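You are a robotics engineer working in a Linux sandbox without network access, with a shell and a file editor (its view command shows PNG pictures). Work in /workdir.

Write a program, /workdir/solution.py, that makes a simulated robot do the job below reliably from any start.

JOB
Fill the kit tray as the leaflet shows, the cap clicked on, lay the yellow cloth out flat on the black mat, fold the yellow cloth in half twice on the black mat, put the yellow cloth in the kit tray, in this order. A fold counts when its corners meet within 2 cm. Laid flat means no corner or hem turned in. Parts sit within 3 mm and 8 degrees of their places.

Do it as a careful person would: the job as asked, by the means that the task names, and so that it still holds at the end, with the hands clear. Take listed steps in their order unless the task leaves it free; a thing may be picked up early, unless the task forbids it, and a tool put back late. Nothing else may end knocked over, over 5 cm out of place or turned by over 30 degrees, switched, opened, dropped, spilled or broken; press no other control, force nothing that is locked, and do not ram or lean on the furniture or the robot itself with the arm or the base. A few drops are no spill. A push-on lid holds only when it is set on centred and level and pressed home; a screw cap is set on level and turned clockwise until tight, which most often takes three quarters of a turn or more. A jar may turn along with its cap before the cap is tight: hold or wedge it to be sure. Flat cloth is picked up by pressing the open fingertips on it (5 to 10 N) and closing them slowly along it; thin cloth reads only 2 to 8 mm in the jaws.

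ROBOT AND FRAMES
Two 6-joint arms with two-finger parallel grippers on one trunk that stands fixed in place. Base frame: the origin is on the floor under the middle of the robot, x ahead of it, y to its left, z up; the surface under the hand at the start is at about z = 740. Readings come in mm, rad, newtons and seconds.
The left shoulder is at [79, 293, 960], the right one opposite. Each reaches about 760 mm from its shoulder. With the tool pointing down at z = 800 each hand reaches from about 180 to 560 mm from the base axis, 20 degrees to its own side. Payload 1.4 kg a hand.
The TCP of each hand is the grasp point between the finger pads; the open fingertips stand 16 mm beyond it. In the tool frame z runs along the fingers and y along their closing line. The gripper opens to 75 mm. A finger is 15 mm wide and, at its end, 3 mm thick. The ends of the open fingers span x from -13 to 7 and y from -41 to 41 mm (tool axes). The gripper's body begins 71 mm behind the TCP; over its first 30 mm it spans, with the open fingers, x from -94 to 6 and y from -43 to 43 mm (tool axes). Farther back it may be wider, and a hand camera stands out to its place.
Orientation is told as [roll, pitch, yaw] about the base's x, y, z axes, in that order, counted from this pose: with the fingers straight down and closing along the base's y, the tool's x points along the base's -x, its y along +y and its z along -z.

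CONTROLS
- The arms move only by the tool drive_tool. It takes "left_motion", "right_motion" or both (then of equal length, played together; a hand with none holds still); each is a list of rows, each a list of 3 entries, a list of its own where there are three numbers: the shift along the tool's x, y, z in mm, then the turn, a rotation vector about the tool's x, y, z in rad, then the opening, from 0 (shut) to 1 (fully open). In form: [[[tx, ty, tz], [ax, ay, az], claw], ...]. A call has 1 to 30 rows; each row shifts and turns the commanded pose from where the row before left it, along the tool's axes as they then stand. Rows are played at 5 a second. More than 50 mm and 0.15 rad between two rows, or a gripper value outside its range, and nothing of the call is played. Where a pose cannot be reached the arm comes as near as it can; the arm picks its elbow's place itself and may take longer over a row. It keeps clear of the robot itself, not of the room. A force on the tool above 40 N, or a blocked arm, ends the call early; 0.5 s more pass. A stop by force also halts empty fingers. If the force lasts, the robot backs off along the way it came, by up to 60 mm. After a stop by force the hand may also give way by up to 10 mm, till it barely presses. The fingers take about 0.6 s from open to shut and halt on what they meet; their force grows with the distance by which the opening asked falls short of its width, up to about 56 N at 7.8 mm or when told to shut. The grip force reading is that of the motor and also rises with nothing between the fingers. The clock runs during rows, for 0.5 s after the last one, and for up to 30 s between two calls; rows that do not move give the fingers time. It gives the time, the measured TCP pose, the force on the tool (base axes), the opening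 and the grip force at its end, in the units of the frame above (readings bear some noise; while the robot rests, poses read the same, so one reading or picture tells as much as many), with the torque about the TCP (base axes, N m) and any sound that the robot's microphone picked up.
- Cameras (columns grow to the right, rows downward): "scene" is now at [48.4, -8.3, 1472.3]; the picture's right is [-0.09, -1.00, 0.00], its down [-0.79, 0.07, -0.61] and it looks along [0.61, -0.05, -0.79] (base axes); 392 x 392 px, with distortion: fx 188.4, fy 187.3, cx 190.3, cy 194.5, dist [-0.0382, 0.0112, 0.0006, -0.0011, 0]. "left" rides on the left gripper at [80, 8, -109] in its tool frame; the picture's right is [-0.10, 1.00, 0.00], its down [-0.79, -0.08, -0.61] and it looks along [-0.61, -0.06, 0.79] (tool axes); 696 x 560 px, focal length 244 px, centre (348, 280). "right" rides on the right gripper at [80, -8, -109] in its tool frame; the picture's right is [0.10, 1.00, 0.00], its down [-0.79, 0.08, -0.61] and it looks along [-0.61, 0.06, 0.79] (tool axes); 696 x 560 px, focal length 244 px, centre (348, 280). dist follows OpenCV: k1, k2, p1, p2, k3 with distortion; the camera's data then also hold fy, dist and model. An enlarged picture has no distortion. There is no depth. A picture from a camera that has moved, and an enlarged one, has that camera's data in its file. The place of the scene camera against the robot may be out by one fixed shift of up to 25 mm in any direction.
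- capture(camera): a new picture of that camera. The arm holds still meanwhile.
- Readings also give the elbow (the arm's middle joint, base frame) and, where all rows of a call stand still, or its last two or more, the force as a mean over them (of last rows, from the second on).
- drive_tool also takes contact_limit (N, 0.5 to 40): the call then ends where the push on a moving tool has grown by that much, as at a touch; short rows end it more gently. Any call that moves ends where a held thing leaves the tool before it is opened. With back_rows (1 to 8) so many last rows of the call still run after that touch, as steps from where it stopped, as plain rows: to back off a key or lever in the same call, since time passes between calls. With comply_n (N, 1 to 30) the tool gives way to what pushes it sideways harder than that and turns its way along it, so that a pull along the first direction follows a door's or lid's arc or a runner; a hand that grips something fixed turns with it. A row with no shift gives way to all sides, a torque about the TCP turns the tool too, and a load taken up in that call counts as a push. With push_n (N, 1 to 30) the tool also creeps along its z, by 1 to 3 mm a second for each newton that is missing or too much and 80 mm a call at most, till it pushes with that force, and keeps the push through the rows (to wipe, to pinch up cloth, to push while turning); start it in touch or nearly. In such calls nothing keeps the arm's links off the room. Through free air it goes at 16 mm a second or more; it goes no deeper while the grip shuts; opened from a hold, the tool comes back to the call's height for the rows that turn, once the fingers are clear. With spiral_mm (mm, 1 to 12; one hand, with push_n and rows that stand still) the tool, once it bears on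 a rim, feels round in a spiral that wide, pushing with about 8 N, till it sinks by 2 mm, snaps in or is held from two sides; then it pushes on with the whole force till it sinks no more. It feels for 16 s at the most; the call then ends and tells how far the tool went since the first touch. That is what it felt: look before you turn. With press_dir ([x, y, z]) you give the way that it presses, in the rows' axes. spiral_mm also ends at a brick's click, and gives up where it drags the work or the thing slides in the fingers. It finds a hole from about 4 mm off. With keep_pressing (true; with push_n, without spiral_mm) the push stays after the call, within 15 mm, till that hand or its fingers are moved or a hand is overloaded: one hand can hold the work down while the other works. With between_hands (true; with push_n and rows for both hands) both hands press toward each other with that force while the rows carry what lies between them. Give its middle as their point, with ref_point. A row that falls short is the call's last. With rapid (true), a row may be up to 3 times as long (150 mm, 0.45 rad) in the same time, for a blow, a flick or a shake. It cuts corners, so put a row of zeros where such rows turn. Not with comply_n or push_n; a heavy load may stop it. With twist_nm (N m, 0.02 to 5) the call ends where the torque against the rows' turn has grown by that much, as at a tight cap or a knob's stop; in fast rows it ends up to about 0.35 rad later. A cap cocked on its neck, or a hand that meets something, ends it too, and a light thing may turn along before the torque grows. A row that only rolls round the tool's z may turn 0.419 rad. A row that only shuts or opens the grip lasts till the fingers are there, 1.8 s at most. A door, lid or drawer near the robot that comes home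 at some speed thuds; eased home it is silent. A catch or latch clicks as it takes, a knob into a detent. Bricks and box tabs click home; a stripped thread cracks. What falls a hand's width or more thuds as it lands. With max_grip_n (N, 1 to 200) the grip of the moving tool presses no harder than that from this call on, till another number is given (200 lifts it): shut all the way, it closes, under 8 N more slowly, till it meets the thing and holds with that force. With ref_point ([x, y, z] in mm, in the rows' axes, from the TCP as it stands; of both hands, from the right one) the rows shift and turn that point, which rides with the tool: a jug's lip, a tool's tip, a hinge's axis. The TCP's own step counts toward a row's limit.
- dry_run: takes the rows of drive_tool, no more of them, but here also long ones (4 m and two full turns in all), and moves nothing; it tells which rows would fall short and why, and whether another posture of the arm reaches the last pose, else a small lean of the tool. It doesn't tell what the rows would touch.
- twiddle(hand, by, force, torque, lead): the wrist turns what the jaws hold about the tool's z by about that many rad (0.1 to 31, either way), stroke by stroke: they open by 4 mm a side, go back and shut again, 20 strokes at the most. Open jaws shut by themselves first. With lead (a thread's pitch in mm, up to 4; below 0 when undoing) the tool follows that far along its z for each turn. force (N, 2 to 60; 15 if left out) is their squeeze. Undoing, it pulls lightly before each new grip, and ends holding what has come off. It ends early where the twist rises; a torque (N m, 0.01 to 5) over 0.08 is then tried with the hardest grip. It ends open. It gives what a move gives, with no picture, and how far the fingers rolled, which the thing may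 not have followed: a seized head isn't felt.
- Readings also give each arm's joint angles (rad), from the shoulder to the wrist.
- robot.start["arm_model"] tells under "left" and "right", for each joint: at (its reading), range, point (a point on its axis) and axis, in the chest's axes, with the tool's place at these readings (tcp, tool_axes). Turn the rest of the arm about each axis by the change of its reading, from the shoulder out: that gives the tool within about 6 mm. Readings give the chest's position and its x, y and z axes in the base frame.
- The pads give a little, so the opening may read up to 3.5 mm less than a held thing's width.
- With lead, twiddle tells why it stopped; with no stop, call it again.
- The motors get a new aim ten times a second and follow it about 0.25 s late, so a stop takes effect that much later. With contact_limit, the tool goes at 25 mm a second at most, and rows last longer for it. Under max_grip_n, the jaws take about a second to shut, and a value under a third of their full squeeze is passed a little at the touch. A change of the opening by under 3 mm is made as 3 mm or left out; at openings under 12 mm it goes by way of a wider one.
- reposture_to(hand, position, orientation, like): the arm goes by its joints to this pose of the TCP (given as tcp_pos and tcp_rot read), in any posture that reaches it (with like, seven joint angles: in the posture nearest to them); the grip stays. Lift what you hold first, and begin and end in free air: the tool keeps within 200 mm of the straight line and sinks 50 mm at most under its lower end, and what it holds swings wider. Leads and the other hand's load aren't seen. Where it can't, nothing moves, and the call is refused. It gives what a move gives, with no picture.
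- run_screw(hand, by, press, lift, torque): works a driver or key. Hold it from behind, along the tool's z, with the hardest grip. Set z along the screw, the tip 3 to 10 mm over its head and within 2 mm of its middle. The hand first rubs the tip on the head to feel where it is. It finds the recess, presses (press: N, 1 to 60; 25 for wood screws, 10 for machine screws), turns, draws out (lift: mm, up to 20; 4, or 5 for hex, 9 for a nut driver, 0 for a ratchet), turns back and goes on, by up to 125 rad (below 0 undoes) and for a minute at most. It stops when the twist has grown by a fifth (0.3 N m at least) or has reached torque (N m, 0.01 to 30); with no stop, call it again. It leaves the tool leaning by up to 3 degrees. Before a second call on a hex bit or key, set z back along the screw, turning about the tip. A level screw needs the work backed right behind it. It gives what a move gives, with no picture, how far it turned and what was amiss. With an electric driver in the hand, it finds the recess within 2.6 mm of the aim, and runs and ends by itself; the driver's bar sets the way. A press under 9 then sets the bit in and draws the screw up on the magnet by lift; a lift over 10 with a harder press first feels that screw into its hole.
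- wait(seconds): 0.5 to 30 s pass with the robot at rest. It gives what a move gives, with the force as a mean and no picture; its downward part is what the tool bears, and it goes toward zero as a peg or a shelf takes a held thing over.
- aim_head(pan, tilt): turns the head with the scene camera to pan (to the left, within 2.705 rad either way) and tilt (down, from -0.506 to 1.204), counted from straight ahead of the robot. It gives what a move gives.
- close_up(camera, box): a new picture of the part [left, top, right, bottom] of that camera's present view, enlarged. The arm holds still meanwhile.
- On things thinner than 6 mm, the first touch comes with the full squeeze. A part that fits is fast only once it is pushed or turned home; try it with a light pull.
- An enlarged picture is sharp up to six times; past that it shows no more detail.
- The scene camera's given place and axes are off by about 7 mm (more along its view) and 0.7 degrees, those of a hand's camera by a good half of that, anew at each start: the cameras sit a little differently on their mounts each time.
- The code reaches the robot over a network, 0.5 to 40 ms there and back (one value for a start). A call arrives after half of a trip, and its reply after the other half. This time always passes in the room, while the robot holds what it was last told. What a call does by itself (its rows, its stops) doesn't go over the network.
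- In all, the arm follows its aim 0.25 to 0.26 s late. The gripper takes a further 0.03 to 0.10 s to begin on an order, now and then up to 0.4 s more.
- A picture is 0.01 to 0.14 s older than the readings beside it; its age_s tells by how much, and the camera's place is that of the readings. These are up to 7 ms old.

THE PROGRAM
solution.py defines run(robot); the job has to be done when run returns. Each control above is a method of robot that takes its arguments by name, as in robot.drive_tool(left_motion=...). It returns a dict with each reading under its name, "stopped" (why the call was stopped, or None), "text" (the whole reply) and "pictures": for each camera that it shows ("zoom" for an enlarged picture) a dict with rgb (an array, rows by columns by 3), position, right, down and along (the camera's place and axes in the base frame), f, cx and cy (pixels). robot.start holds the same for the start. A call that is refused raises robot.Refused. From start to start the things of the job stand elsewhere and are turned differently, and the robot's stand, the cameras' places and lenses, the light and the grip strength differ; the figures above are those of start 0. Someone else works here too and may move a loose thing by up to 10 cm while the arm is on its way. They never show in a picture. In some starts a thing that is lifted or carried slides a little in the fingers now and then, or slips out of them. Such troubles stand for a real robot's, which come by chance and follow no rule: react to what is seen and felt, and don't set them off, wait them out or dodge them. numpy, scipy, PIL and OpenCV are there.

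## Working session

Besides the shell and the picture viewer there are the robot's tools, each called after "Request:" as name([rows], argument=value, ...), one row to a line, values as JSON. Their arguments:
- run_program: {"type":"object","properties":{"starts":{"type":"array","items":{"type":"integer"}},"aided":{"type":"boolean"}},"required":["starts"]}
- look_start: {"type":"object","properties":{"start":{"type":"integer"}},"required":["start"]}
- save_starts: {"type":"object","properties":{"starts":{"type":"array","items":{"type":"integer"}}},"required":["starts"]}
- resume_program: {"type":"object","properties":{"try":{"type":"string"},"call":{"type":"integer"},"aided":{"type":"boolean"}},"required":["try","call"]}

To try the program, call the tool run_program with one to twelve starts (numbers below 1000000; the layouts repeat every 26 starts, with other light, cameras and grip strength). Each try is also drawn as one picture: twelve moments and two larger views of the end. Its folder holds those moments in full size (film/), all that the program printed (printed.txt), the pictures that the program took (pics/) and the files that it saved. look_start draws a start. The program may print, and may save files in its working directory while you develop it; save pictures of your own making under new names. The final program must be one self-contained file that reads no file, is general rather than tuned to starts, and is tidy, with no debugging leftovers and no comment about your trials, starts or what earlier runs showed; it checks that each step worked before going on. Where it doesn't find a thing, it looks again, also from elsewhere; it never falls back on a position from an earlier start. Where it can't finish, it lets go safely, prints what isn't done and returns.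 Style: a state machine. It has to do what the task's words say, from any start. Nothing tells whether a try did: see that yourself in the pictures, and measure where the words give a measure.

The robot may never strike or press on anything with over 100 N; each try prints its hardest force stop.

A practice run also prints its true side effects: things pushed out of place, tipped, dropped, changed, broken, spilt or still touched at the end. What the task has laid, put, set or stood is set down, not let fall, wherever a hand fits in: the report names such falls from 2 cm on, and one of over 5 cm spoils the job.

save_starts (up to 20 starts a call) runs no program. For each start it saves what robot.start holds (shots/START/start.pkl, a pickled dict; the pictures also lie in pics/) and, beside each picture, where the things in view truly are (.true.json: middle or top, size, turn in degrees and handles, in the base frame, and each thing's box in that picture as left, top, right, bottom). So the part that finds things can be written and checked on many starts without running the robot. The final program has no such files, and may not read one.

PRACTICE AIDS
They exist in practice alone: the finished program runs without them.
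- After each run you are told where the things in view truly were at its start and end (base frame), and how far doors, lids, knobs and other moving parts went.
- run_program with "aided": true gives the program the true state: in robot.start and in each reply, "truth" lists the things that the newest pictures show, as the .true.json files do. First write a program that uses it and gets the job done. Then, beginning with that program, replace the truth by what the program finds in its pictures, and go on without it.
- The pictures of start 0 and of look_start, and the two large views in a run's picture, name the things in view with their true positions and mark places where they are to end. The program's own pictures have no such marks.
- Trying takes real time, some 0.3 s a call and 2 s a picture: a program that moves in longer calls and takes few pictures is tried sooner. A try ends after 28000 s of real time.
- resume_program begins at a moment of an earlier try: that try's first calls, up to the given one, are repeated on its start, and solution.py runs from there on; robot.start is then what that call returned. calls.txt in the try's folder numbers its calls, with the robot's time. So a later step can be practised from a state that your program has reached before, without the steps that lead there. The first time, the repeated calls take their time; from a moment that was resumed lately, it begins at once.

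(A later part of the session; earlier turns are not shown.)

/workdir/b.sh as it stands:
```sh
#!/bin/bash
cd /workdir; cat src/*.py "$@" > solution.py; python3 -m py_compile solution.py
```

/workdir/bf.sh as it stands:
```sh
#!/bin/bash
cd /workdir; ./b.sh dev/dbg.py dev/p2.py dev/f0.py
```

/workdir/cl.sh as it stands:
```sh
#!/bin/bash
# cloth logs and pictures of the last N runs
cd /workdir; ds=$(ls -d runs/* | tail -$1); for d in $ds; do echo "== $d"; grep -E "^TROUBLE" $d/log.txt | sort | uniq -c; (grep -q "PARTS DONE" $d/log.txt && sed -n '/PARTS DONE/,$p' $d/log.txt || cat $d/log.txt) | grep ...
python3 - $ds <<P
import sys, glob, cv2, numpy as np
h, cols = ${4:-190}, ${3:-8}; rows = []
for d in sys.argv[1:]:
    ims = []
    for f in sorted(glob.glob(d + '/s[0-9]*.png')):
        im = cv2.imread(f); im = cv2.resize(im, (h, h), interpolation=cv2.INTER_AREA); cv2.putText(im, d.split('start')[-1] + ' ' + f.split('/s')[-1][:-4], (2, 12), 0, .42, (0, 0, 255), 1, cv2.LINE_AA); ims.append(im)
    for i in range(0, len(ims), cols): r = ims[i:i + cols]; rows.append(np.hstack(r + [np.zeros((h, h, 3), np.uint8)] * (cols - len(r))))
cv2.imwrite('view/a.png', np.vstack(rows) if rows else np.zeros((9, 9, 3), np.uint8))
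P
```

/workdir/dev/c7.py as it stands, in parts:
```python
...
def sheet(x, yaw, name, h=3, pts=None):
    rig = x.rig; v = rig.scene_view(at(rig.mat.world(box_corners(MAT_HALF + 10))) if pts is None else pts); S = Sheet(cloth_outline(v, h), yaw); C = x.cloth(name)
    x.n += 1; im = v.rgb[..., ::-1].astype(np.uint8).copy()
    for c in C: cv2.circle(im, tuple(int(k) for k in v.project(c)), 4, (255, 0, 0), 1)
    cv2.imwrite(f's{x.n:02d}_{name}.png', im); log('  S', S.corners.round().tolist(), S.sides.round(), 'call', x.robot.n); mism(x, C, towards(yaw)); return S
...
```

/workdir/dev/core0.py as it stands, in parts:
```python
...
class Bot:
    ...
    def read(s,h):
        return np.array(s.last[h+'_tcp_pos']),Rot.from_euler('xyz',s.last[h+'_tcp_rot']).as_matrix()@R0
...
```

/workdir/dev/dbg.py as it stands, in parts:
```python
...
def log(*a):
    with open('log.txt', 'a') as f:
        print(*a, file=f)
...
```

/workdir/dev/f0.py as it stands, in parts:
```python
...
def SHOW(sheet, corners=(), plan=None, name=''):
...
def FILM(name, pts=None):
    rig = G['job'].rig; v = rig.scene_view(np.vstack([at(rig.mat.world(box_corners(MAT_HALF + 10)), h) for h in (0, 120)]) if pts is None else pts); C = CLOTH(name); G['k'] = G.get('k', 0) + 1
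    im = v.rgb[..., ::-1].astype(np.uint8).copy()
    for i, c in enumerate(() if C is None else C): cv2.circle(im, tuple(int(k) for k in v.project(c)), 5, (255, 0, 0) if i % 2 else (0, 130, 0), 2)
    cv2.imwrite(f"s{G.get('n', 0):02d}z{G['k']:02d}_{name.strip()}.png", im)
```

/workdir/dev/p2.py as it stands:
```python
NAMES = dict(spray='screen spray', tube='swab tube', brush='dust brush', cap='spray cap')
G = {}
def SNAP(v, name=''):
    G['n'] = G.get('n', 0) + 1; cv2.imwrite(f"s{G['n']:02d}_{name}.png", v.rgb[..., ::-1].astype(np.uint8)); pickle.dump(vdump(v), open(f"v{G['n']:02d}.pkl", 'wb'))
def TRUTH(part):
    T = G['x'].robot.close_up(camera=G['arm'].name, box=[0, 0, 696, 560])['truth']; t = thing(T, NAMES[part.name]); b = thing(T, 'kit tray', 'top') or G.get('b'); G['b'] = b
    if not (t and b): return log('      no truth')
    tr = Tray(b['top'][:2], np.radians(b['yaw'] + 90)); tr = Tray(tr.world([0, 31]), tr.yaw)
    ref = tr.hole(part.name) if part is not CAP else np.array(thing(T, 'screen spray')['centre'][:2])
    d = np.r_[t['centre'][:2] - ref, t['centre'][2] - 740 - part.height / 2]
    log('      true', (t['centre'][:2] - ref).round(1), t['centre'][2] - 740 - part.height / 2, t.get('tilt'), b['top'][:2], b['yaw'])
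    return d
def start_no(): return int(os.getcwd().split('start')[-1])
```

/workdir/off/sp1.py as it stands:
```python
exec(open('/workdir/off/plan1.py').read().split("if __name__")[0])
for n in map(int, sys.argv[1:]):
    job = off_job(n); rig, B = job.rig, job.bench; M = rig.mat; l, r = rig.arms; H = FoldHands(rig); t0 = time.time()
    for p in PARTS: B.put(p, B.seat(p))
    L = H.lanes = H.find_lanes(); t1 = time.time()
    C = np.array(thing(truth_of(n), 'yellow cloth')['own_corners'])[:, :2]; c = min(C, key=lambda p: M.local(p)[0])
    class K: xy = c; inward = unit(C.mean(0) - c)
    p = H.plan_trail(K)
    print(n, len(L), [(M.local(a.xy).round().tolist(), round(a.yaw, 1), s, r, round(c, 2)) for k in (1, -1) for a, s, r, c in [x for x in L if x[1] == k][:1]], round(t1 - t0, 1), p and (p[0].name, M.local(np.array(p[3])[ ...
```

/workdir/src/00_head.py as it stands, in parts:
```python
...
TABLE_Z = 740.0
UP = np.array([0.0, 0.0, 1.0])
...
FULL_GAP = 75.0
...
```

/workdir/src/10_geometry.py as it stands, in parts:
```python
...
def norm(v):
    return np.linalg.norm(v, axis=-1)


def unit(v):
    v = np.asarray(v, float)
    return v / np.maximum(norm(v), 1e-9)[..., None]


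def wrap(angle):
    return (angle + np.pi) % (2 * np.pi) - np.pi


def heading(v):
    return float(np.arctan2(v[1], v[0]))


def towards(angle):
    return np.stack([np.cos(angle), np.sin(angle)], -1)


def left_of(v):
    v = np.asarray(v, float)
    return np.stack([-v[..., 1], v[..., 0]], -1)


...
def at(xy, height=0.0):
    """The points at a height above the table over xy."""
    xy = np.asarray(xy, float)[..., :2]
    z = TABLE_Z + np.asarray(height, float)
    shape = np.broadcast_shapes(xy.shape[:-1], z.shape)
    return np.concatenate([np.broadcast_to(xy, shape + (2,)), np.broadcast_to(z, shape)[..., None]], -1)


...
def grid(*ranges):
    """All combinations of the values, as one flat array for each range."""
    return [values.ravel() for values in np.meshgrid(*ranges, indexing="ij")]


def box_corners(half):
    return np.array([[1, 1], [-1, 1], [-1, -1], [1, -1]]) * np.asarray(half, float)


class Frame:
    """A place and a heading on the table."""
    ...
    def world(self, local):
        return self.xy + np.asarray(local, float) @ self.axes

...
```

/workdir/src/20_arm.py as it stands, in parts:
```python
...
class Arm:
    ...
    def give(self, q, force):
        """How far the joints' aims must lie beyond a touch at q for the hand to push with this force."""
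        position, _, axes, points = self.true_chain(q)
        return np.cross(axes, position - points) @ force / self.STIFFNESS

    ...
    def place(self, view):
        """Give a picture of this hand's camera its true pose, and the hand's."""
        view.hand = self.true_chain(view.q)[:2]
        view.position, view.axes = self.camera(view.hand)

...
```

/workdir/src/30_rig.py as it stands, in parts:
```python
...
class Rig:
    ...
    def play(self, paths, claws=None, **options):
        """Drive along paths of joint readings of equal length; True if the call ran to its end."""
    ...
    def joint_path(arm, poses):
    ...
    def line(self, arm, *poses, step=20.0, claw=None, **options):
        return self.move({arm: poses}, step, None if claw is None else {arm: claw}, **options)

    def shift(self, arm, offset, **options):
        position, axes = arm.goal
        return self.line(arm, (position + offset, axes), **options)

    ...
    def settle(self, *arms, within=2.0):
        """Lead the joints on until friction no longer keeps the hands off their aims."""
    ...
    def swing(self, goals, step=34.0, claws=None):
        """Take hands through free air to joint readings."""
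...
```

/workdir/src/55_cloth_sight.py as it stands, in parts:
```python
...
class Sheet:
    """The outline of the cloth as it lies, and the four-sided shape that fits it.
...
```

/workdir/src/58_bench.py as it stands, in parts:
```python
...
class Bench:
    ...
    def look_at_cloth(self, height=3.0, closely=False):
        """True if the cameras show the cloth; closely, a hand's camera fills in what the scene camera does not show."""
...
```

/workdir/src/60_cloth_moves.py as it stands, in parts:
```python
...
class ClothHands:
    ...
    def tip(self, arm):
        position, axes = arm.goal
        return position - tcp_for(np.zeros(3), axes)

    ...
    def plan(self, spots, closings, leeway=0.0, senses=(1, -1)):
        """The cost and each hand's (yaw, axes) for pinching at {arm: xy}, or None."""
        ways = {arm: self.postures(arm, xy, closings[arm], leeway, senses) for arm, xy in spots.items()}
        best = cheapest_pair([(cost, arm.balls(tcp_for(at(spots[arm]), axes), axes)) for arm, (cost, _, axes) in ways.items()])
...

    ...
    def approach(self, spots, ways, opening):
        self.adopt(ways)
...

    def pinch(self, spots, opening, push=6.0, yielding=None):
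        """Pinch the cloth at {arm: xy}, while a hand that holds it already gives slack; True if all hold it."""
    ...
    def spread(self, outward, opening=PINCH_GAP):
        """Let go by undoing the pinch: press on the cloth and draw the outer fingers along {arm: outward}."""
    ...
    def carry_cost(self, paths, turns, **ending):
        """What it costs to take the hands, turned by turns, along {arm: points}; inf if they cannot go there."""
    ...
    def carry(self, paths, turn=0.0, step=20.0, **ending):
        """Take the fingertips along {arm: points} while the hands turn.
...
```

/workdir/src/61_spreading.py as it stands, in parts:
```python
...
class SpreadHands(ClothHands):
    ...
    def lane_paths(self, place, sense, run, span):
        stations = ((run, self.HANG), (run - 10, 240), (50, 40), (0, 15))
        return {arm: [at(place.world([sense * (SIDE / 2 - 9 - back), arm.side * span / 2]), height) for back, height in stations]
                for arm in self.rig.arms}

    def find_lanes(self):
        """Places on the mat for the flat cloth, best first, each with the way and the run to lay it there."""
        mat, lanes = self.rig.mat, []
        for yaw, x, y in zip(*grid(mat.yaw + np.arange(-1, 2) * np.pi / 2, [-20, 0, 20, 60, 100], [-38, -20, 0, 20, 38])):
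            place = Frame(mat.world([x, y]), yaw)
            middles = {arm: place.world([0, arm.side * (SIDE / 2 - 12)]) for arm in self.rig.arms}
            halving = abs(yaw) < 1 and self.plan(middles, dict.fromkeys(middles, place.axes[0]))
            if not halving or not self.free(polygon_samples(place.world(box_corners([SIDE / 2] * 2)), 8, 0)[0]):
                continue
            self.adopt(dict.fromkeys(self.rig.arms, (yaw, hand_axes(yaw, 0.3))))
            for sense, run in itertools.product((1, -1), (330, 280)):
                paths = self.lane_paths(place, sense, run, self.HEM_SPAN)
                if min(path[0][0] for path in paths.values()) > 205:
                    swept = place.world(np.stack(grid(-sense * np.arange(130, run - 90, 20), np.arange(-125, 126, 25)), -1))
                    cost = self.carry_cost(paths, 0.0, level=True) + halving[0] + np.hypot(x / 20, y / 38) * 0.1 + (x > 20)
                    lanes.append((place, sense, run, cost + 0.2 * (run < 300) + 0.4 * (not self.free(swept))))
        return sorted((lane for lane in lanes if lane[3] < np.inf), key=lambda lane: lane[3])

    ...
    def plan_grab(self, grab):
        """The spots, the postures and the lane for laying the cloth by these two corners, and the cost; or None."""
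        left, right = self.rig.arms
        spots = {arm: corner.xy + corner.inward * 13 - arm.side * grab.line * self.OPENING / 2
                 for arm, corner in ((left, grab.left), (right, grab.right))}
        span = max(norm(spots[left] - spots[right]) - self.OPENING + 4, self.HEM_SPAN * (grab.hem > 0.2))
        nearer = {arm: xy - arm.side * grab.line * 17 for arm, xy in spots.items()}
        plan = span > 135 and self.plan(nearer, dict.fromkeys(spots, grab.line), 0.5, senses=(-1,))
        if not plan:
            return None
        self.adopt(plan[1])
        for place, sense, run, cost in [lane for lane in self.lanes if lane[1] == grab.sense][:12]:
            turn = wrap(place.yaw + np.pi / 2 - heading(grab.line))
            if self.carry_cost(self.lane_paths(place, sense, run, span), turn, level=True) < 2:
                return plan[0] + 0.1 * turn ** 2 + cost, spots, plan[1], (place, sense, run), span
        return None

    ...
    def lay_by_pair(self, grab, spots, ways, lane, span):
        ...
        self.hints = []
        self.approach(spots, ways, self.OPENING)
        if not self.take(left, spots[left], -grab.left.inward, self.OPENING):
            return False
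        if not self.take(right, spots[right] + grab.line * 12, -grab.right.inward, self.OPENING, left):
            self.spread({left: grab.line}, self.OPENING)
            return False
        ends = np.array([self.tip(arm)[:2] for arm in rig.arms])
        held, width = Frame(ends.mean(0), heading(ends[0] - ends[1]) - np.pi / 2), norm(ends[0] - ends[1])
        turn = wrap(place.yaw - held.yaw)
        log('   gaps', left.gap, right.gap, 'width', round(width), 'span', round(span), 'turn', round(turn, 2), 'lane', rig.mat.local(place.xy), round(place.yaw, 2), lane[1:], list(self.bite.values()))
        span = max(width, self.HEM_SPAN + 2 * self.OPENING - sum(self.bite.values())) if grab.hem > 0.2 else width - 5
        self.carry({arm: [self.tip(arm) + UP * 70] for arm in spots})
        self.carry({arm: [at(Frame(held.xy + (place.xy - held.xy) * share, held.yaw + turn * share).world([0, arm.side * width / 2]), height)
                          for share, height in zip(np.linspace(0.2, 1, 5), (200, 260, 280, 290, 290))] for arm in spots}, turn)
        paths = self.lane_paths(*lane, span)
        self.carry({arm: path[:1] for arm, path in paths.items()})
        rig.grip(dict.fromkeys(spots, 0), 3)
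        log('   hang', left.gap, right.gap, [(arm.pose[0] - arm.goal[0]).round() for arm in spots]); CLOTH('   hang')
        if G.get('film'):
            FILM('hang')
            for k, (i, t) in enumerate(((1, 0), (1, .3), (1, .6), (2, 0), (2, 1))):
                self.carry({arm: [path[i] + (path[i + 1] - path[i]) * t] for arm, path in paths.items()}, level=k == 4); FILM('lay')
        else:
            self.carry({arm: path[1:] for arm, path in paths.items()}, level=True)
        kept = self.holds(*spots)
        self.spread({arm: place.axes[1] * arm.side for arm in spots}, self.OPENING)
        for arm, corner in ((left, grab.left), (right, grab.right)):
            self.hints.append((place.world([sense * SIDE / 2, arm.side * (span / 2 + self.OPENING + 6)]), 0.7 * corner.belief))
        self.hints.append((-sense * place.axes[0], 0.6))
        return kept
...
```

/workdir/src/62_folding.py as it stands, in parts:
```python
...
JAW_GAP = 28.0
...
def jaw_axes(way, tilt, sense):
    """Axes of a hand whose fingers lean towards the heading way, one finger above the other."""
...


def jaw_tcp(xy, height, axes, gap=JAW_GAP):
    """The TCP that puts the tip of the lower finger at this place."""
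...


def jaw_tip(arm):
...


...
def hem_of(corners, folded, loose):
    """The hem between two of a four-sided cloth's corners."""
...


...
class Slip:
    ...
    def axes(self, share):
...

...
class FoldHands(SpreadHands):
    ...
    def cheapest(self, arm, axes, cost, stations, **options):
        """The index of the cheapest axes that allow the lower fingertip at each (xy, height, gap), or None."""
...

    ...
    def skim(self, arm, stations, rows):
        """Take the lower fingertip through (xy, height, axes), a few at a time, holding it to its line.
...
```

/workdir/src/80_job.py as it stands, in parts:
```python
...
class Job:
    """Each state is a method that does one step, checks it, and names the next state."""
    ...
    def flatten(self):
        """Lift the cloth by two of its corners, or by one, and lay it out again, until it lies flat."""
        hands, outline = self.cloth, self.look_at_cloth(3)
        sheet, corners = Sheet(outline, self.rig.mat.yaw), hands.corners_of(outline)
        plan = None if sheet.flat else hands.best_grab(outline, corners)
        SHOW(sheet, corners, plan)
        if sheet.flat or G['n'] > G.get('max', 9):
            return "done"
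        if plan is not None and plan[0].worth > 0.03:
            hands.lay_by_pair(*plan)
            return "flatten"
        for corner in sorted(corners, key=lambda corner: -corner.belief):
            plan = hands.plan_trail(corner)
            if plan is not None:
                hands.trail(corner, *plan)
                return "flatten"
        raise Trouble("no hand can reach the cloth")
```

```bash
cd /workdir; python3 - <<'E'
def sub(f, a, b, n=1):
    s = open(f).read(); assert s.count(a) >= 1, (f, a); open(f, 'w').write(s.replace(a, b) if n == 0 else s.replace(a, b, n))
f = 'src/61_spreading.py'
sub(f, '''    def find_lanes(self):''', '''    def lift_paths(self, ends, place):
        """Paths from the two ends of the held edge up and round, to over the place; and the turn."""
        held, width = Frame(ends.mean(0), heading(ends[0] - ends[1]) - np.pi / 2), norm(ends[0] - ends[1])
        turn = wrap(place.yaw - held.yaw)
        frames = [Frame(held.xy + (place.xy - held.xy) * share, held.yaw + turn * share) for share in np.linspace(0, 1, 6)]
        return {arm: [at(frame.world([0, arm.side * width / 2]), height) for frame, height in zip(frames, (80, 200, 260, 280, 290, 290))]
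                for arm in self.rig.arms}, turn

    def find_lanes(self):''')
sub(f, '''            turn = wrap(place.yaw + np.pi / 2 - heading(grab.line))
            if self.carry_cost(self.lane_paths(place, sense, run, span), turn, level=True) < 2:''', '''            lift, turn = self.lift_paths(np.array(list(nearer.values())), place)
            if (self.carry_cost(self.lane_paths(place, sense, run, span), turn, level=True) < 2
                    and self.carry_cost(lift, np.linspace(0, turn, 6)) < 2):''')
sub(f, '''        held, width = Frame(ends.mean(0), heading(ends[0] - ends[1]) - np.pi / 2), norm(ends[0] - ends[1])
        turn = wrap(place.yaw - held.yaw)
        log(''', '''        (lift, turn), width = self.lift_paths(ends, place), norm(ends[0] - ends[1])
        log(''')
sub(f, '''        self.carry({arm: [self.tip(arm) + UP * 70] for arm in spots})
        self.carry({arm: [at(Frame(held.xy + (place.xy - held.xy) * share, held.yaw + turn * share).world([0, arm.side * width / 2]), height)
                          for share, height in zip(np.linspace(0.2, 1, 5), (200, 260, 280, 290, 290))] for arm in spots}, turn)
''', '''        self.carry({arm: path[:1] for arm, path in lift.items()})
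        self.carry({arm: path[1:] for arm, path in lift.items()}, turn)
''')
E
cat > dev/u1.py <<'E'
def untuck(job):
    H, rig = job.cloth, job.rig; outline = job.look_at_cloth(3); sheet = Sheet(outline, rig.mat.yaw); SHOW(sheet)
    k = sheet.nicks.argmax(); P = sheet.corners[k]; d = unit(sheet.centre - P); n = sheet.nicks[k]
    spot = P + d * (2 * n + G.get('depth', 25)); line = left_of(d) if G.get('across', 1) else d
    plans = [(p[0], arm, p[1]) for arm in rig.arms if (p := H.plan({arm: spot}, {arm: line}, 0.3))]
    _, arm, ways = min(plans, key=lambda p: p[0]); log(arm.name, 'nick', n, 'tilt', np.arccos(-ways[arm][1][2, 2]))
    pts = np.vstack([at(P + d * 40 + box_corners([70, 70]), h) for h in (0, 60)])
    H.approach({arm: spot}, ways, 42); log(H.pinch({arm: spot}, 42), arm.gap); FILM('pinch', pts)
    for i, (s, h) in enumerate(G['path']):
        H.carry({arm: [at(spot + d * s, h)]}, step=10); FILM(f'p{s}_{h}', pts)
    H.spread({arm: line}, 42)
    outline = job.look_at_cloth(3); SHOW(Sheet(outline, rig.mat.yaw))
    return 'done'
Job.untuck = untuck
E
echo "state='untuck', path=[(0,30),(0,60),(0,90),(20,45),(45,25),(45,40),(0,30),(0,10)]" > dev/params.txt;  ./b.sh dev/dbg.py dev/p2.py dev/f0.py dev/u1.py; python3 off/sp1.py 0 3 17
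```

```text
0 72 [([0.0, 38.0], 0.0, 1, 330, np.float64(0.43)), ([0.0, 20.0], 0.0, -1, 330, np.float64(0.51))] 6.4 ('right', [[53.0, -116.0], [-74.0, 189.0]], np.float64(-1.3)) 2.2
3 29 [([20.0, 38.0], 0.8, 1, 280, np.float64(0.56)), ([0.0, 0.0], 0.8, -1, 280, np.float64(0.45))] 2.5 ('right', [[154.0, -74.0], [-79.0, 159.0]], np.float64(-0.9)) 1.4
17 50 [([60.0, -38.0], 0.0, 1, 280, np.float64(2.12)), ([0.0, -38.0], 0.0, -1, 330, np.float64(0.63))] 5.1 ('left', [[20.0, -220.0], [20.0, 110.0]], np.float64(-1.7)) 1.4
```

Request:
resume_program(try="136_start53", call=387, aided=true)

```text
start 53: the program ran to its end; ended at 524 s after 48 calls; force stops 0; side effects: none; picture: runs/142_start53/film.png
truly, at the start (base frame, mm): screen spray middle [452.0, 51.0, 784.0], turned -21.0 degrees; dust brush middle [631.0, -18.0, 776.0], turned -145.0 degrees; swab tube middle [613.0, 40.0, 773.0], turned 82.0 degrees; spray cap middle [372.0, 131.0, 753.0], turned -147.0 degrees; yellow cloth middle [282.0, 377.0, 756.0], its own corners [[271.0, 496.0, 742.0], [249.0, 396.0, 741.0], [366.0, 311.0, 741.0], [185.0, 366.0, 738.0]], 33% lying open; black mat top [372.0, 65.0, 740.0], turned -90.0 degrees; kit tray top [495.0, 354.0, 744.0], turned -90.0 degrees; kit tray middle [495.0, 385.0, 755.0], turned -90.0 degrees; thumb nut middle [505.0, -155.0, 745.0], turned -90.0 degrees; face plate middle [585.0, -270.0, 755.0], turned -90.0 degrees; panel rest middle [585.0, -270.0, 746.0], turned -90.0 degrees; terminal case middle [585.0, -445.0, 766.0], turned -90.0 degrees; thumb nut middle [557.0, -155.0, 745.0], turned -90.0 degrees; keyboard unit middle [522.0, -597.0, 745.0], turned -88.0 degrees; thumb nut middle [609.0, -155.0, 745.0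], turned -90.0 degrees; display unit middle [612.0, -597.0, 744.0], turned -92.0 degrees
truly, at the end (base frame, mm): screen spray middle [544.0, 475.0, 787.0], turned 75.0 degrees; dust brush middle [485.0, 473.0, 780.0], turned -108.0 degrees; swab tube middle [430.0, 472.0, 777.0], turned 130.0 degrees; spray cap middle [544.0, 475.0, 823.0], turned -147.0 degrees; yellow cloth middle [396.0, 77.0, 744.0], its own corners [[279.0, 208.0, 742.0], [516.0, 144.0, 741.0], [526.0, -31.0, 741.0], [271.0, -44.0, 741.0]], 86% lying open; black mat top [372.0, 65.0, 740.0], turned -90.0 degrees; kit tray top [490.0, 351.0, 744.0], turned -89.0 degrees; kit tray middle [490.0, 382.0, 755.0], turned -89.0 degrees
```

Request:
resume_program(try="137_start43", call=373, aided=true)

```text
start 43: the program ran to its end; ended at 538 s after 47 calls; force stops 0; side effects: none; picture: runs/143_start43/film.png
truly, at the start (base frame, mm): screen spray middle [667.0, 348.0, 784.0], turned -114.0 degrees; dust brush middle [595.0, 169.0, 776.0], turned -62.0 degrees; swab tube middle [460.0, -7.0, 773.0], turned -99.0 degrees; spray cap middle [569.0, 326.0, 753.0], turned -84.0 degrees; yellow cloth middle [308.0, 519.0, 759.0], its own corners [[339.0, 643.0, 743.0], [314.0, 533.0, 741.0], [382.0, 456.0, 741.0], [211.0, 513.0, 741.0]], 31% lying open; black mat top [372.0, 215.0, 740.0], turned -90.0 degrees; kit tray top [495.0, 504.0, 744.0], turned -90.0 degrees; keyboard unit middle [522.0, -447.0, 745.0], turned -88.0 degrees; terminal case middle [585.0, -295.0, 766.0], turned -90.0 degrees; display unit middle [612.0, -447.0, 744.0], turned -92.0 degrees; cell cradle middle [535.0, -570.0, 744.0], turned -90.0 degrees; face plate middle [585.0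, -120.0, 755.0], turned -90.0 degrees; panel rest middle [585.0, -120.0, 746.0], turned -90.0 degrees; kit tray middle [495.0, 535.0, 755.0], turned -90.0 degrees; thumb nut middle [505.0, -5.0, 745.0], turned -90.0 degrees
truly, at the end (base frame, mm): screen spray middle [549.0, 626.0, 787.0], turned -49.0 degrees; dust brush middle [489.0, 626.0, 780.0], turned -34.0 degrees; swab tube middle [434.0, 625.0, 777.0], turned 15.0 degrees; spray cap middle [549.0, 626.0, 823.0], turned -51.0 degrees; yellow cloth middle [391.0, 149.0, 743.0], its own corners [[529.0, 261.0, 741.0], [469.0, 41.0, 741.0], [273.0, 28.0, 741.0], [271.0, 280.0, 741.0]], 91% lying open; black mat top [372.0, 215.0, 740.0], turned -90.0 degrees; kit tray top [493.0, 504.0, 744.0], turned -89.0 degrees; kit tray middle [493.0, 535.0, 755.0], turned -89.0 degrees
```

```bash
cd /workdir; ./cl.sh 2 "." 11 170 110
```

```text
== runs/142_start53
STATE untuck 486.9 1
  truth [[-143,122,2],[77,72,1],[126,-115,1],[-124,-131,1]] top 16.0 open 0.96
#1 call 6 area 62821 sides [254. 263. 251. 232.] diag [342. 364.] nicks [27.1  9.5  1.4  2.4] bulge 22.6
left nick 27.110439769270517 tilt 0.0
True 1.6
pinch [[-123,131,2],[78,76,1],[137,-88,1],[-117,-125,1]] top 26.0 open 0.86
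p0_30 [[-125,130,2],[91,68,2],[137,-85,1],[-116,-125,1]] top 42.0 open 0.86
p0_60 [[-114,137,2],[113,74,35],[142,-70,1],[-109,-119,1]] top 73.0 open 0.81
p0_90 [[-96,146,2],[116,84,64],[148,-46,1],[-99,-110,1]] top 100.0 open 0.74
p20_45 [[-96,145,2],[107,74,27],[148,-46,1],[-99,-110,1]] top 59.0 open 0.73
p45_25 [[-96,145,2],[92,45,22],[148,-46,1],[-99,-110,1]] top 47.0 open 0.71
p45_40 [[-96,145,2],[89,43,30],[148,-45,1],[-99,-110,1]] top 55.0 open 0.7
p0_30 [[-105,146,2],[108,77,3],[152,-60,1],[-99,-110,1]] top 44.0 open 0.8
p0_10 [[-107,146,2],[112,79,1],[153,-65,1],[-99,-110,1]] top 29.0 open 0.82
  truth [[-93,143,2],[144,79,1],[154,-96,1],[-101,-109,1]] top 21.0 open 0.86
#2 call 48 area 55892 sides [242. 263. 260. 189.] diag [312. 357.] nicks [10.6 12.6  3.3  4.5] bulge 10.6
== runs/143_start43
STATE untuck 495.8 1
  truth [[127,95,1],[110,-139,1],[-124,-162,1],[-130,91,1]] top 13.0 open 0.99
#1 call 6 area 64665 sides [255. 251. 251. 252.] diag [357. 356.] nicks [ 2.2  0.9  0.2 16.9] bulge 13.9
left nick 16.918446825126164 tilt 0.0
True 1.8
pinch [[138,76,1],[123,-142,9],[-103,-171,1],[-121,83,1]] top 24.0 open 0.9
p0_30 [[138,77,1],[125,-144,32],[-103,-172,1],[-121,82,1]] top 46.0 open 0.9
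p0_60 [[146,66,1],[126,-144,61],[-94,-179,1],[-113,76,1]] top 76.0 open 0.88
p0_90 [[157,50,1],[126,-144,92],[-78,-189,1],[-102,65,1]] top 106.0 open 0.83
p20_45 [[157,50,1],[105,-138,48],[-81,-189,1],[-102,65,1]] top 62.0 open 0.82
p45_25 [[157,50,1],[86,-122,28],[-81,-189,1],[-102,65,1]] top 43.0 open 0.79
p45_40 [[157,50,1],[87,-121,43],[-81,-189,1],[-102,65,1]] top 58.0 open 0.79
p0_30 [[156,58,1],[121,-148,35],[-84,-188,1],[-102,65,1]] top 51.0 open 0.87
p0_10 [[156,59,1],[119,-148,16],[-84,-188,1],[-102,65,1]] top 33.0 open 0.88
  truth [[157,46,1],[97,-174,1],[-99,-187,1],[-101,65,1]] top 19.0 open 0.91
#2 call 47 area 59054 sides [263. 253. 213. 246.] diag [353. 334.] nicks [11.2  2.   0.3 13.4] bulge 12.0
```

View /workdir/view/a.png

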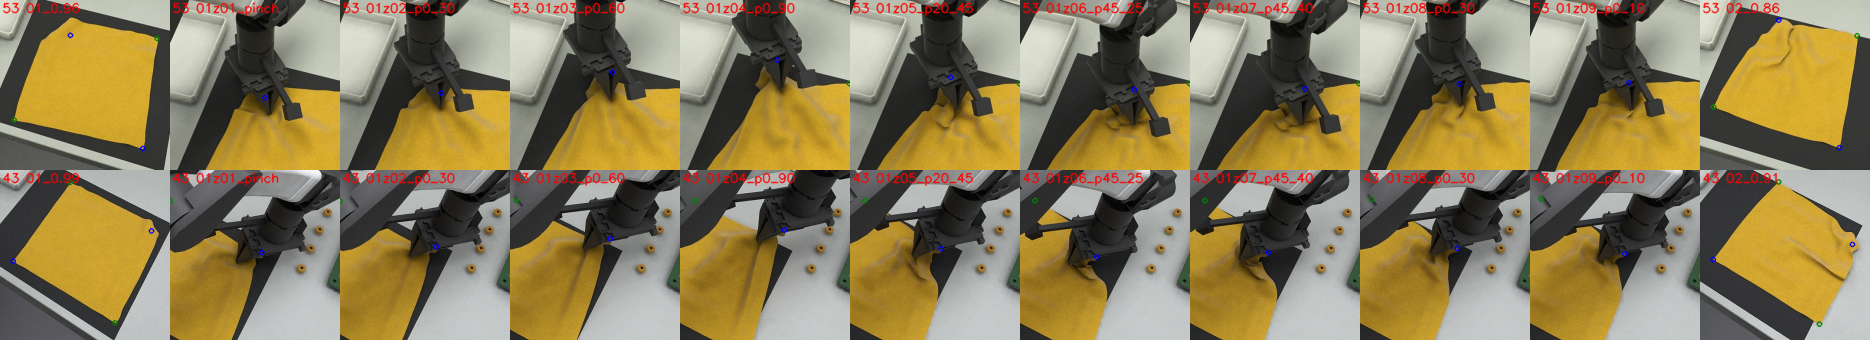

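```bash
cd /workdir; python3 - <<'E'
def sub(f, a, b, n=1):
    s = open(f).read(); assert s.count(a) >= 1, (f, a); open(f, 'w').write(s.replace(a, b) if n == 0 else s.replace(a, b, n))
f = 'src/61_spreading.py'
sub(f, "stations = ((run, self.HANG), (run - 10, 240), (50, 40), (0, 15))", "stations = G['stations'](run, sense) if 'stations' in G else ((run, self.HANG), (run - 10, 240), (50, 40), (0, 15))")
sub(f, '''            for k, (i, t) in enumerate(((1, 0), (1, .3), (1, .6), (2, 0), (2, 1))):
                self.carry({arm: [path[i] + (path[i + 1] - path[i]) * t] for arm, path in paths.items()}, level=k == 4); FILM('lay')''', '''            for i in range(1, len(paths[left])):
                self.carry({arm: [path[i]] for arm, path in paths.items()}, level=i == len(paths[left]) - 1); FILM('lay')''')
sub('src/80_job.py', "plan = None if sheet.flat else", "plan = None if sheet.flat and not G.get('force') else")
sub('src/80_job.py', "if sheet.flat or G['n']", "if sheet.flat and not G.get('force') or G['n']")
E
echo "max=5, force=1, stations=lambda run, sense: ((run, 290), (run, 195), (run - 30, 160), (run - 90, 140), (50, 35), (0, 15))" > dev/params.txt; ./bf.sh
```

```text
(no output)
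```

Request:
resume_program(try="136_start53", call=387, aided=true)

```text
start 53: the program ran to its end; ended at 768 s after 168 calls; force stops 0; side effects: none; picture: runs/144_start53/film.png
truly, at the start (base frame, mm): screen spray middle [452.0, 51.0, 784.0], turned -21.0 degrees; dust brush middle [631.0, -18.0, 776.0], turned -145.0 degrees; swab tube middle [613.0, 40.0, 773.0], turned 82.0 degrees; spray cap middle [372.0, 131.0, 753.0], turned -147.0 degrees; yellow cloth middle [282.0, 377.0, 756.0], its own corners [[271.0, 496.0, 742.0], [249.0, 396.0, 741.0], [366.0, 311.0, 741.0], [185.0, 366.0, 738.0]], 33% lying open; black mat top [372.0, 65.0, 740.0], turned -90.0 degrees; kit tray top [495.0, 354.0, 744.0], turned -90.0 degrees; kit tray middle [495.0, 385.0, 755.0], turned -90.0 degrees; thumb nut middle [505.0, -155.0, 745.0], turned -90.0 degrees; face plate middle [585.0, -270.0, 755.0], turned -90.0 degrees; panel rest middle [585.0, -270.0, 746.0], turned -90.0 degrees; terminal case middle [585.0, -445.0, 766.0], turned -90.0 degrees; thumb nut middle [557.0, -155.0, 745.0], turned -90.0 degrees; keyboard unit middle [522.0, -597.0, 745.0], turned -88.0 degrees; thumb nut middle [609.0, -155.0, 745.0], turned -90.0 degrees; display unit middle [612.0, -597.0, 744.0], turned -92.0 degrees
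truly, at the end (base frame, mm): screen spray middle [544.0, 475.0, 787.0], turned 75.0 degrees; dust brush middle [485.0, 473.0, 780.0], turned -108.0 degrees; swab tube middle [430.0, 472.0, 777.0], turned 130.0 degrees; spray cap middle [544.0, 475.0, 823.0], turned -147.0 degrees; yellow cloth middle [364.0, 61.0, 742.0], its own corners [[241.0, 195.0, 742.0], [495.0, 179.0, 741.0], [481.0, -71.0, 741.0], [232.0, -58.0, 741.0]], 100% lying open; black mat top [372.0, 65.0, 740.0], turned -90.0 degrees; kit tray top [490.0, 351.0, 744.0], turned -89.0 degrees; kit tray middle [490.0, 382.0, 755.0], turned -89.0 degrees
```

Request:
resume_program(try="137_start43", call=373, aided=true)

```text
start 43: the program ran to its end; ended at 799 s after 179 calls; force stops 0; side effects: none; picture: runs/145_start43/film.png
truly, at the start (base frame, mm): screen spray middle [667.0, 348.0, 784.0], turned -114.0 degrees; dust brush middle [595.0, 169.0, 776.0], turned -62.0 degrees; swab tube middle [460.0, -7.0, 773.0], turned -99.0 degrees; spray cap middle [569.0, 326.0, 753.0], turned -84.0 degrees; yellow cloth middle [308.0, 519.0, 759.0], its own corners [[339.0, 643.0, 743.0], [314.0, 533.0, 741.0], [382.0, 456.0, 741.0], [211.0, 513.0, 741.0]], 31% lying open; black mat top [372.0, 215.0, 740.0], turned -90.0 degrees; kit tray top [495.0, 504.0, 744.0], turned -90.0 degrees; keyboard unit middle [522.0, -447.0, 745.0], turned -88.0 degrees; terminal case middle [585.0, -295.0, 766.0], turned -90.0 degrees; display unit middle [612.0, -447.0, 744.0], turned -92.0 degrees; cell cradle middle [535.0, -570.0, 744.0], turned -90.0 degrees; face plate middle [585.0, -120.0, 755.0], turned -90.0 degrees; panel rest middle [585.0, -120.0, 746.0], turned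 -90.0 degrees; kit tray middle [495.0, 535.0, 755.0], turned -90.0 degrees; thumb nut middle [505.0, -5.0, 745.0], turned -90.0 degrees
truly, at the end (base frame, mm): screen spray middle [549.0, 626.0, 787.0], turned -49.0 degrees; dust brush middle [489.0, 626.0, 780.0], turned -34.0 degrees; swab tube middle [434.0, 625.0, 777.0], turned 15.0 degrees; spray cap middle [549.0, 626.0, 823.0], turned -51.0 degrees; yellow cloth middle [370.0, 181.0, 742.0], its own corners [[499.0, 308.0, 741.0], [477.0, 72.0, 741.0], [255.0, 95.0, 741.0], [241.0, 307.0, 741.0]], 97% lying open; black mat top [372.0, 215.0, 740.0], turned -90.0 degrees; kit tray top [493.0, 504.0, 744.0], turned -89.0 degrees; kit tray middle [493.0, 535.0, 755.0], turned -89.0 degrees
```

```bash
cd /workdir; ./cl.sh 2 "truth|^#|CRASH|Error|TROUBLE" 6 260 130
```

```text
== runs/144_start53
  truth [[-143,122,2],[77,72,1],[126,-115,1],[-124,-131,1]] top 16.0 open 0.96
#1 call 6 area 62832 sides [255. 263. 251. 232.] diag [342. 364.] nicks [27.   9.6  1.3  2.3] bulge 22.5 worth 0.34 hem 0.81 chord
  truth [[-135,124,2],[120,113,1],[109,-139,1],[-135,-131,1]] top 12.0 open 0.99
#2 call 38 area 64521 sides [255. 255. 246. 250.] diag [353. 358.] nicks [4.3 1.  0.4 3. ] bulge 4.3 worth 0.58 hem 0.88 chord 252
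  truth [[-135,127,2],[119,122,1],[118,-129,1],[-133,-129,1]] top 10.0 open 0.99
#3 call 70 area 65544 sides [254. 256. 253. 250.] diag [357. 359.] nicks [4.3 0.6 0.6 3.5] bulge 4.5 worth 0.59 hem 0.83 chord 253
  truth [[-132,129,3],[105,94,1],[120,-129,1],[-133,-124,1]] top 14.0 open 1.0
#4 call 104 area 65060 sides [255. 255. 252. 250.] diag [357. 359.] nicks [19.4  0.9  1.7  3.2] bulge 15.5 worth 0.61 hem 0.86 cho
  truth [[-132,130,2],[123,114,1],[111,-136,1],[-140,-125,1]] top 10.0 open 1.0
#5 call 135 area 65339 sides [254. 256. 251. 251.] diag [358. 358.] nicks [6.1 1.3 1.3 2.5] bulge 5.6 worth 0.58 hem 0.8 chord 254
  truth [[-131,130,2],[123,114,1],[109,-136,1],[-140,-123,1]] top 11.0 open 1.0
#6 call 168 area 65251 sides [255. 256. 250. 251.] diag [358. 357.] nicks [6.1 1.4 2.1 2.8] bulge 5.6 worth 0.59 hem 0.84 chord 25
== runs/145_start43
  truth [[127,95,1],[110,-139,1],[-124,-162,1],[-130,91,1]] top 13.0 open 0.99
#1 call 6 area 64664 sides [254. 251. 252. 252.] diag [357. 356.] nicks [ 1.8  1.3  0.5 17.4] bulge 14.1 worth 0.18 hem 0.95 chord
  truth [[126,80,1],[99,-153,1],[-137,-164,1],[-130,88,1]] top 13.0 open 1.0
#2 call 41 area 64487 sides [253. 252. 252. 251.] diag [359. 354.] nicks [ 2.5  2.   2.5 16. ] bulge 13.5 worth 0.51 hem 0.97 chor
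  truth [[126,76,1],[95,-155,1],[-144,-162,1],[-130,90,1]] top 13.0 open 1.0
#3 call 78 area 64584 sides [253. 252. 251. 252.] diag [359. 354.] nicks [ 3.1  2.6  2.  16.3] bulge 13.4 worth 0.57 hem 0.86 chor
  truth [[125,84,1],[102,-149,1],[-133,-166,1],[-132,87,1]] top 13.0 open 0.99
#4 call 113 area 64731 sides [254. 252. 252. 251.] diag [360. 354.] nicks [ 2.8  1.8  2.4 15.5] bulge 13.0 worth 0.62 hem 0.98 cho
  truth [[124,81,1],[98,-152,1],[-138,-165,1],[-132,87,1]] top 13.0 open 0.99
#5 call 146 area 64516 sides [254. 251. 252. 251.] diag [360. 353.] nicks [ 3.5  2.5  2.3 15.8] bulge 13.3 worth 0.66 hem 0.98 cho
  truth [[127,93,1],[105,-143,1],[-117,-120,1],[-131,92,1]] top 19.0 open 0.97
#6 call 179 area 62773 sides [256. 234. 253. 258.] diag [347. 360.] nicks [ 3.3  0.9 14.4 19.6] bulge 15.6 worth 0.11 hem 0.57 cho
```

View /workdir/view/a.png

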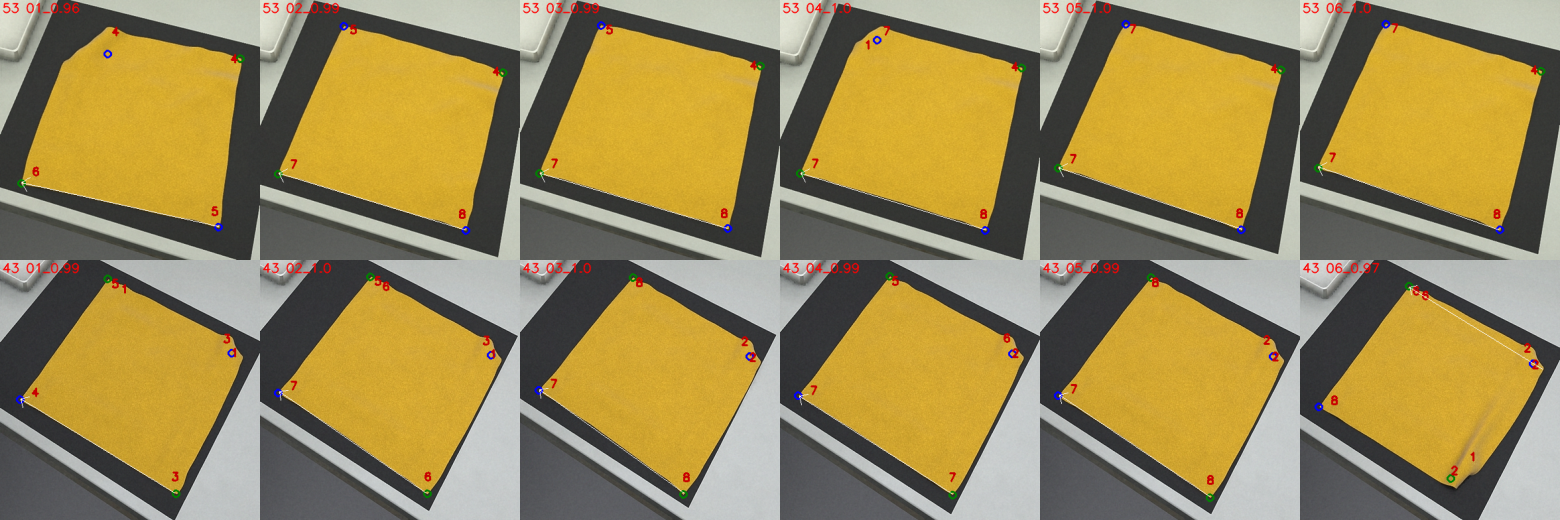

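```bash
cd /workdir; sed -n 110,137p src/62_folding.py; sed -n 164,205p src/62_folding.py; sed -n 256,320p src/62_folding.py
```

```text
        cost = 0.6 * np.abs(0.8 - tilt) + 8 * twist ** 2
        way = hem.way(-plan.grip[0]) + twist
        out = end + hem.inward * 22 - towards(way) * 8
        i = self.cheapest(plan.arm, jaw_axes(way, tilt, -hem.sense), cost,
                          [(end + hem.inward * 10, 10, 3), (end, 45, 3), (out, 10, 25), (out, 40, 25)])
        if i is None:
            return False
        plan.poses, plan.exit, plan.cost = [], np.r_[out[i] - end, 3], plan.cost + cost[i]
        for turn in np.linspace(0, np.pi, 11)[1:]:
            share = (1 - np.cos(turn)) / 2
            axes = plan.turned(turn, plan.grip[1] if turn < np.pi / 2 else tilt[i], twist[i] * share)
            tip = at(start + (end - start) * share, 14 + self.ARC * np.sin(turn))
            plan.poses.append((tip - axes @ [-3.0, 0.0, TIP], axes))
        return self.rig.allows(plan.arm, *map(np.array, zip(*plan.poses)), 0.1, 8, skim=14).all()

    SHORT, ALONG, ARC = 6.0, 6.0, 95.0

    def plan_delivery(self, plan, pad, bed):
        """Add the poses that lay the gripped pad in the bed, its far corner first; True if there are any."""
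        quarter, skew, twist, tilt = grid(np.arange(4), np.arange(-3, 4) * 0.1, np.arange(-2, 3) * 0.15, np.arange(0.3, 0.91, 0.15))
        cost = 3 * skew ** 2 + 3 * twist ** 2 + 0.5 * np.abs(tilt - 0.65)
        turn = bed.yaw + quarter * np.pi / 2 + skew - pad.yaw
        ahead = towards(heading(pad.xy - plan.spot) + turn)
        end = bed.xy - ahead * (norm(pad.xy - plan.spot) - 2)
        way = plan.hem.way(plan.grip[0]) + turn + twist
        axes = jaw_axes(way, tilt, plan.hem.sense)
        path = [(end + ahead * forward, height, 3) for forward, height in ((75, 185), (75, 135), (35, 55), (0, 16))]
        i = self.cheapest(plan.arm, axes, cost, path + [(end, 16, 20), (end - towards(way) * 20, 45, 20)], ignore=("bed",))
    def best_slip(self, corners, hems, bed=None):
        """The cheapest way to grip by one of the hems (pairs of corner numbers) and fold, or lay in the bed; or None."""
        plans = []
        pad = Frame(corners.mean(0), heading(corners[0] - corners[1] + corners[3] - corners[2]))
        for ends, arm in itertools.product(hems, self.rig.arms):
            hem = hem_of(corners, *ends)
            if bed is None:
                plans += [plan for plan in self.slip_plans(arm, hem, STRIP_BITE) if self.plan_page(plan)]
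            else:
                plans += [plan for plan in itertools.islice(self.slip_plans(arm, hem, PAD_BITE), 1)
                          if self.plan_delivery(plan, pad, bed)]
        return next((plan for plan in sorted(plans, key=lambda plan: plan.cost)[:4] if self.plan_pin(plan)), None)

    def best_place(self, frame, half, turns, worth, pace=200.0):
        """Of the places on the mat for a cloth of this half size, the best as (place, plan), or None.

        worth(place, limit) gives (cost, plan) or None; a shift by pace from frame counts as a cost of 1."""
        mat, places, best = self.rig.mat, [], (3.0, None)
        for x, y, turn in zip(*grid(np.arange(-80, 81, 20), np.arange(-100, 101, 20), turns)):
            place = Frame(mat.world([x, y]), frame.yaw + turn)
            if (np.abs(mat.local(place.world(box_corners(half)))) < MAT_HALF - 5).all():
                places.append(((norm(place.xy - frame.xy) + 100 * abs(turn)) / pace, place))
        for effort, place in sorted(places, key=lambda place: place[0]):
            if effort > best[0] - 0.1:
                break
            found = worth(place, best[0] - effort)
            if found is not None and effort + found[0] < best[0]:
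                best = (effort + found[0], (place, found[1]))
        return best[1]

    def plan_shove(self, frame, half, hems, bed=None):
        """The place and the shove that bring folded cloth to where it can be gripped well, or None."""
        left, right = self.rig.arms
        grips = [{left: [0, 95], right: [0, -95]}] * (bed is None) + [{left: [0, 0]}, {right: [0, 0]}]

        def worth(place, limit):
            plan = self.best_slip(place.world(box_corners(half)), hems, bed)
            if plan is None or 2 * plan.cost > limit:
                return None
            shove = next(filter(None, (self.shift_plan(frame, place, grip) for grip in grips)), None)
            return shove and (2 * plan.cost, shove)

        return plan and (tracks, plan[1])

    def skim(self, arm, stations, rows):
        """Take the lower fingertip through (xy, height, axes), a few at a time, holding it to its line.

        A fingertip that touches the mat digs in, so it is raised a little whenever it does."""
        lead, first, raised = np.zeros(3), 0, 0.0
        while first < len(stations):
            part = stations[first:first + rows]
            path = self.rig.joint_path(arm, [(jaw_tcp(xy, height + raised, axes) + lead, axes) for xy, height, axes in part])
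            if self.rig.play({arm: path}, contact_limit=16):
                lead = lead + np.clip(0.6 * (at(part[-1][0], part[-1][1] + raised) - jaw_tip(arm)), -1.5, 1.5)
                first, raised = first + rows, raised + 0.7 * (arm.force[2] > 8)
            else:
                raised += 1.0
                self.rig.shift(arm, UP * 2)
            if raised > 4:
                raise Trouble("a finger stuck on the mat")

    def slip(self, plan, clearance=2.5):
        """Grip the hem's loose corners; gives the jaws' gap."""
        rig, arm, hem = self.rig, plan.arm, plan.hem
        other, (spot, upright) = rig.other(arm), plan.pin
        self.approach({other: spot}, {other: (0, 0, upright)}, 0)
        self.hover({other: spot}, 25)
        rig.settle(other, within=3)
        self.hover({other: spot}, 4, step=7)
        self.slide({other: (spot, spot)}, 6, rows=2)

        axes, outside, inside = plan.axes(0), plan.doorstep(-20), plan.doorstep(14)
        above, near, touch = rig.joint_path(arm, [(jaw_tcp(outside, height, axes), axes) for height in (50, 12, 0)])
        rig.swing({arm: above}, claws={arm: JAW_GAP / FULL_GAP})
        rig.play({arm: [(above + near) / 2, near]})
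        rig.settle(arm)
        rig.play({arm: [(near + touch) / 2, touch] + [touch + arm.give(touch, -UP * 5)] * 2})
        floor = jaw_tip(arm)[2] - TABLE_Z
        heights = floor + clearance + np.array([2.5, 2, 1, 0.5, 0, 0, 0, 0, 0, 0.5, 1, 1])
        self.skim(arm, [(xy, height, axes) for xy, height in zip(np.linspace(outside, inside, 12), heights)], 2)
        drift = hem.inward * ((plan.spot - inside) @ hem.inward)
        self.skim(arm, [(inside + (plan.spot - inside - drift) * share + drift * min(3 * share, 1), floor + 3.5,
                         plan.axes(min(3 * share, 1))) for share in np.linspace(0, 1, 13)[1:]], 4)
        axes, gaps = plan.axes(1), np.r_[np.linspace(JAW_GAP, 3, 6), 3, 3]
        shutting = rig.joint_path(arm, [(jaw_tcp(plan.spot, floor + 4, axes, gap), axes) for gap in gaps])
        rig.play({arm: shutting}, {arm: (gaps - 3) / FULL_GAP})
        self.hover({other: spot}, 6)
        rig.shift(other, unit(np.r_[unit(other.goal[0] - arm.goal[0] - 150 * (upright - axes)[:, 2])[:2], 1]) * 60)
        rig.park(other)
        return arm.gap

    def slip_out(self, plan):
        """Open the jaws and draw the lower finger out from under the cloth."""
        position, axes = plan.arm.goal
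        position = position + axes[:, 1] * np.sign(axes[2, 1]) * 8
        self.rig.line(plan.arm, (position, axes), claw=20 / FULL_GAP, step=4)
        self.rig.line(plan.arm, (position + plan.exit, axes), (position + plan.exit + UP * 30, axes), step=8)
```

```bash
cd /workdir; sed -i 's/{other: (0, 0, upright)}/{other: (0, upright)}/' src/62_folding.py; cat > dev/u1.py <<'E'
def untuck(job):
    H, rig = job.cloth, job.rig; outline = job.look_at_cloth(3); sheet = Sheet(outline, rig.mat.yaw); SHOW(sheet)
    k = sheet.nicks.argmax(); P = sheet.corners[k]; n = sheet.nicks[k]; plans = []
    for j, arm, sense in itertools.product((k - 1, (k + 1) % 4), rig.arms, (1, -1)):
        hem = hem_of(sheet.corners, j % 4, k); door = hem.spot([0, 1.41 * n + G.get('back', 13)])
        angle, tilt = grid(np.arange(0.8, 2.01, 0.1), [0.8, 0.9, 1.0, 1.1]); cost = (angle - G.get('angle', 1.4)) ** 2 + 2 * (1.1 - tilt)
        way = towards(hem.way(angle)); axes = jaw_axes(hem.way(angle), tilt, sense)
        inside = door + way * G.get('deep', 24); end = inside + hem.along * (1.41 * n + 30) - hem.inward * G.get('out', 15)
        i = H.cheapest(arm, axes, cost, [(door - way * 20, 0, JAW_GAP), (door - way * 20, 50, JAW_GAP), (inside, 0, JAW_GAP), (end, 10, 8), (end, 50, 8)])
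        if i is not None: plans.append((cost[i], arm, axes[i], door - way[i] * 20, inside[i], end[i], angle[i], tilt[i], j, sense))
    log([(round(p[0], 2), p[1].name, *np.round(p[6:], 1)) for p in plans])
    _, arm, axes, outside, inside, end, *_ = min(plans, key=lambda p: p[0])
    pts = np.vstack([at(P + box_corners([80, 80]), h) for h in (0, 60)])
    above, near, touch = rig.joint_path(arm, [(jaw_tcp(outside, height, axes), axes) for height in (50, 12, 0)])
    rig.swing({arm: above}, claws={arm: JAW_GAP / FULL_GAP})
    rig.play({arm: [(above + near) / 2, near]})
    rig.settle(arm)
    rig.play({arm: [(near + touch) / 2, touch] + [touch + arm.give(touch, -UP * 5)] * 2})
    floor = jaw_tip(arm)[2] - TABLE_Z
    heights = floor + 2.2 + np.array([2.5, 2, 1, 0.5, 0, 0, 0, 0, 0, 0.5, 1, 1]); FILM('out', pts)
    H.skim(arm, [(xy, height, axes) for xy, height in zip(np.linspace(outside, inside, 12), heights)], 2); FILM('in', pts)
    slot = G.get('slot', 8)
    gaps = np.r_[np.linspace(JAW_GAP, slot, 5), slot, slot]
    rig.play({arm: rig.joint_path(arm, [(jaw_tcp(inside, floor + 5, axes, gap), axes) for gap in gaps])}, {arm: gaps / FULL_GAP}); log(arm.gap); FILM('slot', pts)
    for s in (.4, .7, 1):
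        rig.line(arm, (jaw_tcp(inside + (end - inside) * s, floor + 6 + 6 * s, axes, slot), axes), step=5); FILM('sweep', pts)
    rig.shift(arm, UP * 40)
    outline = job.look_at_cloth(3); SHOW(Sheet(outline, rig.mat.yaw))
    return 'done'
Job.untuck = untuck
E
echo "state='untuck'" > dev/params.txt;  ./b.sh dev/dbg.py dev/p2.py dev/f0.py dev/u1.py
```

```text
(no output)
```

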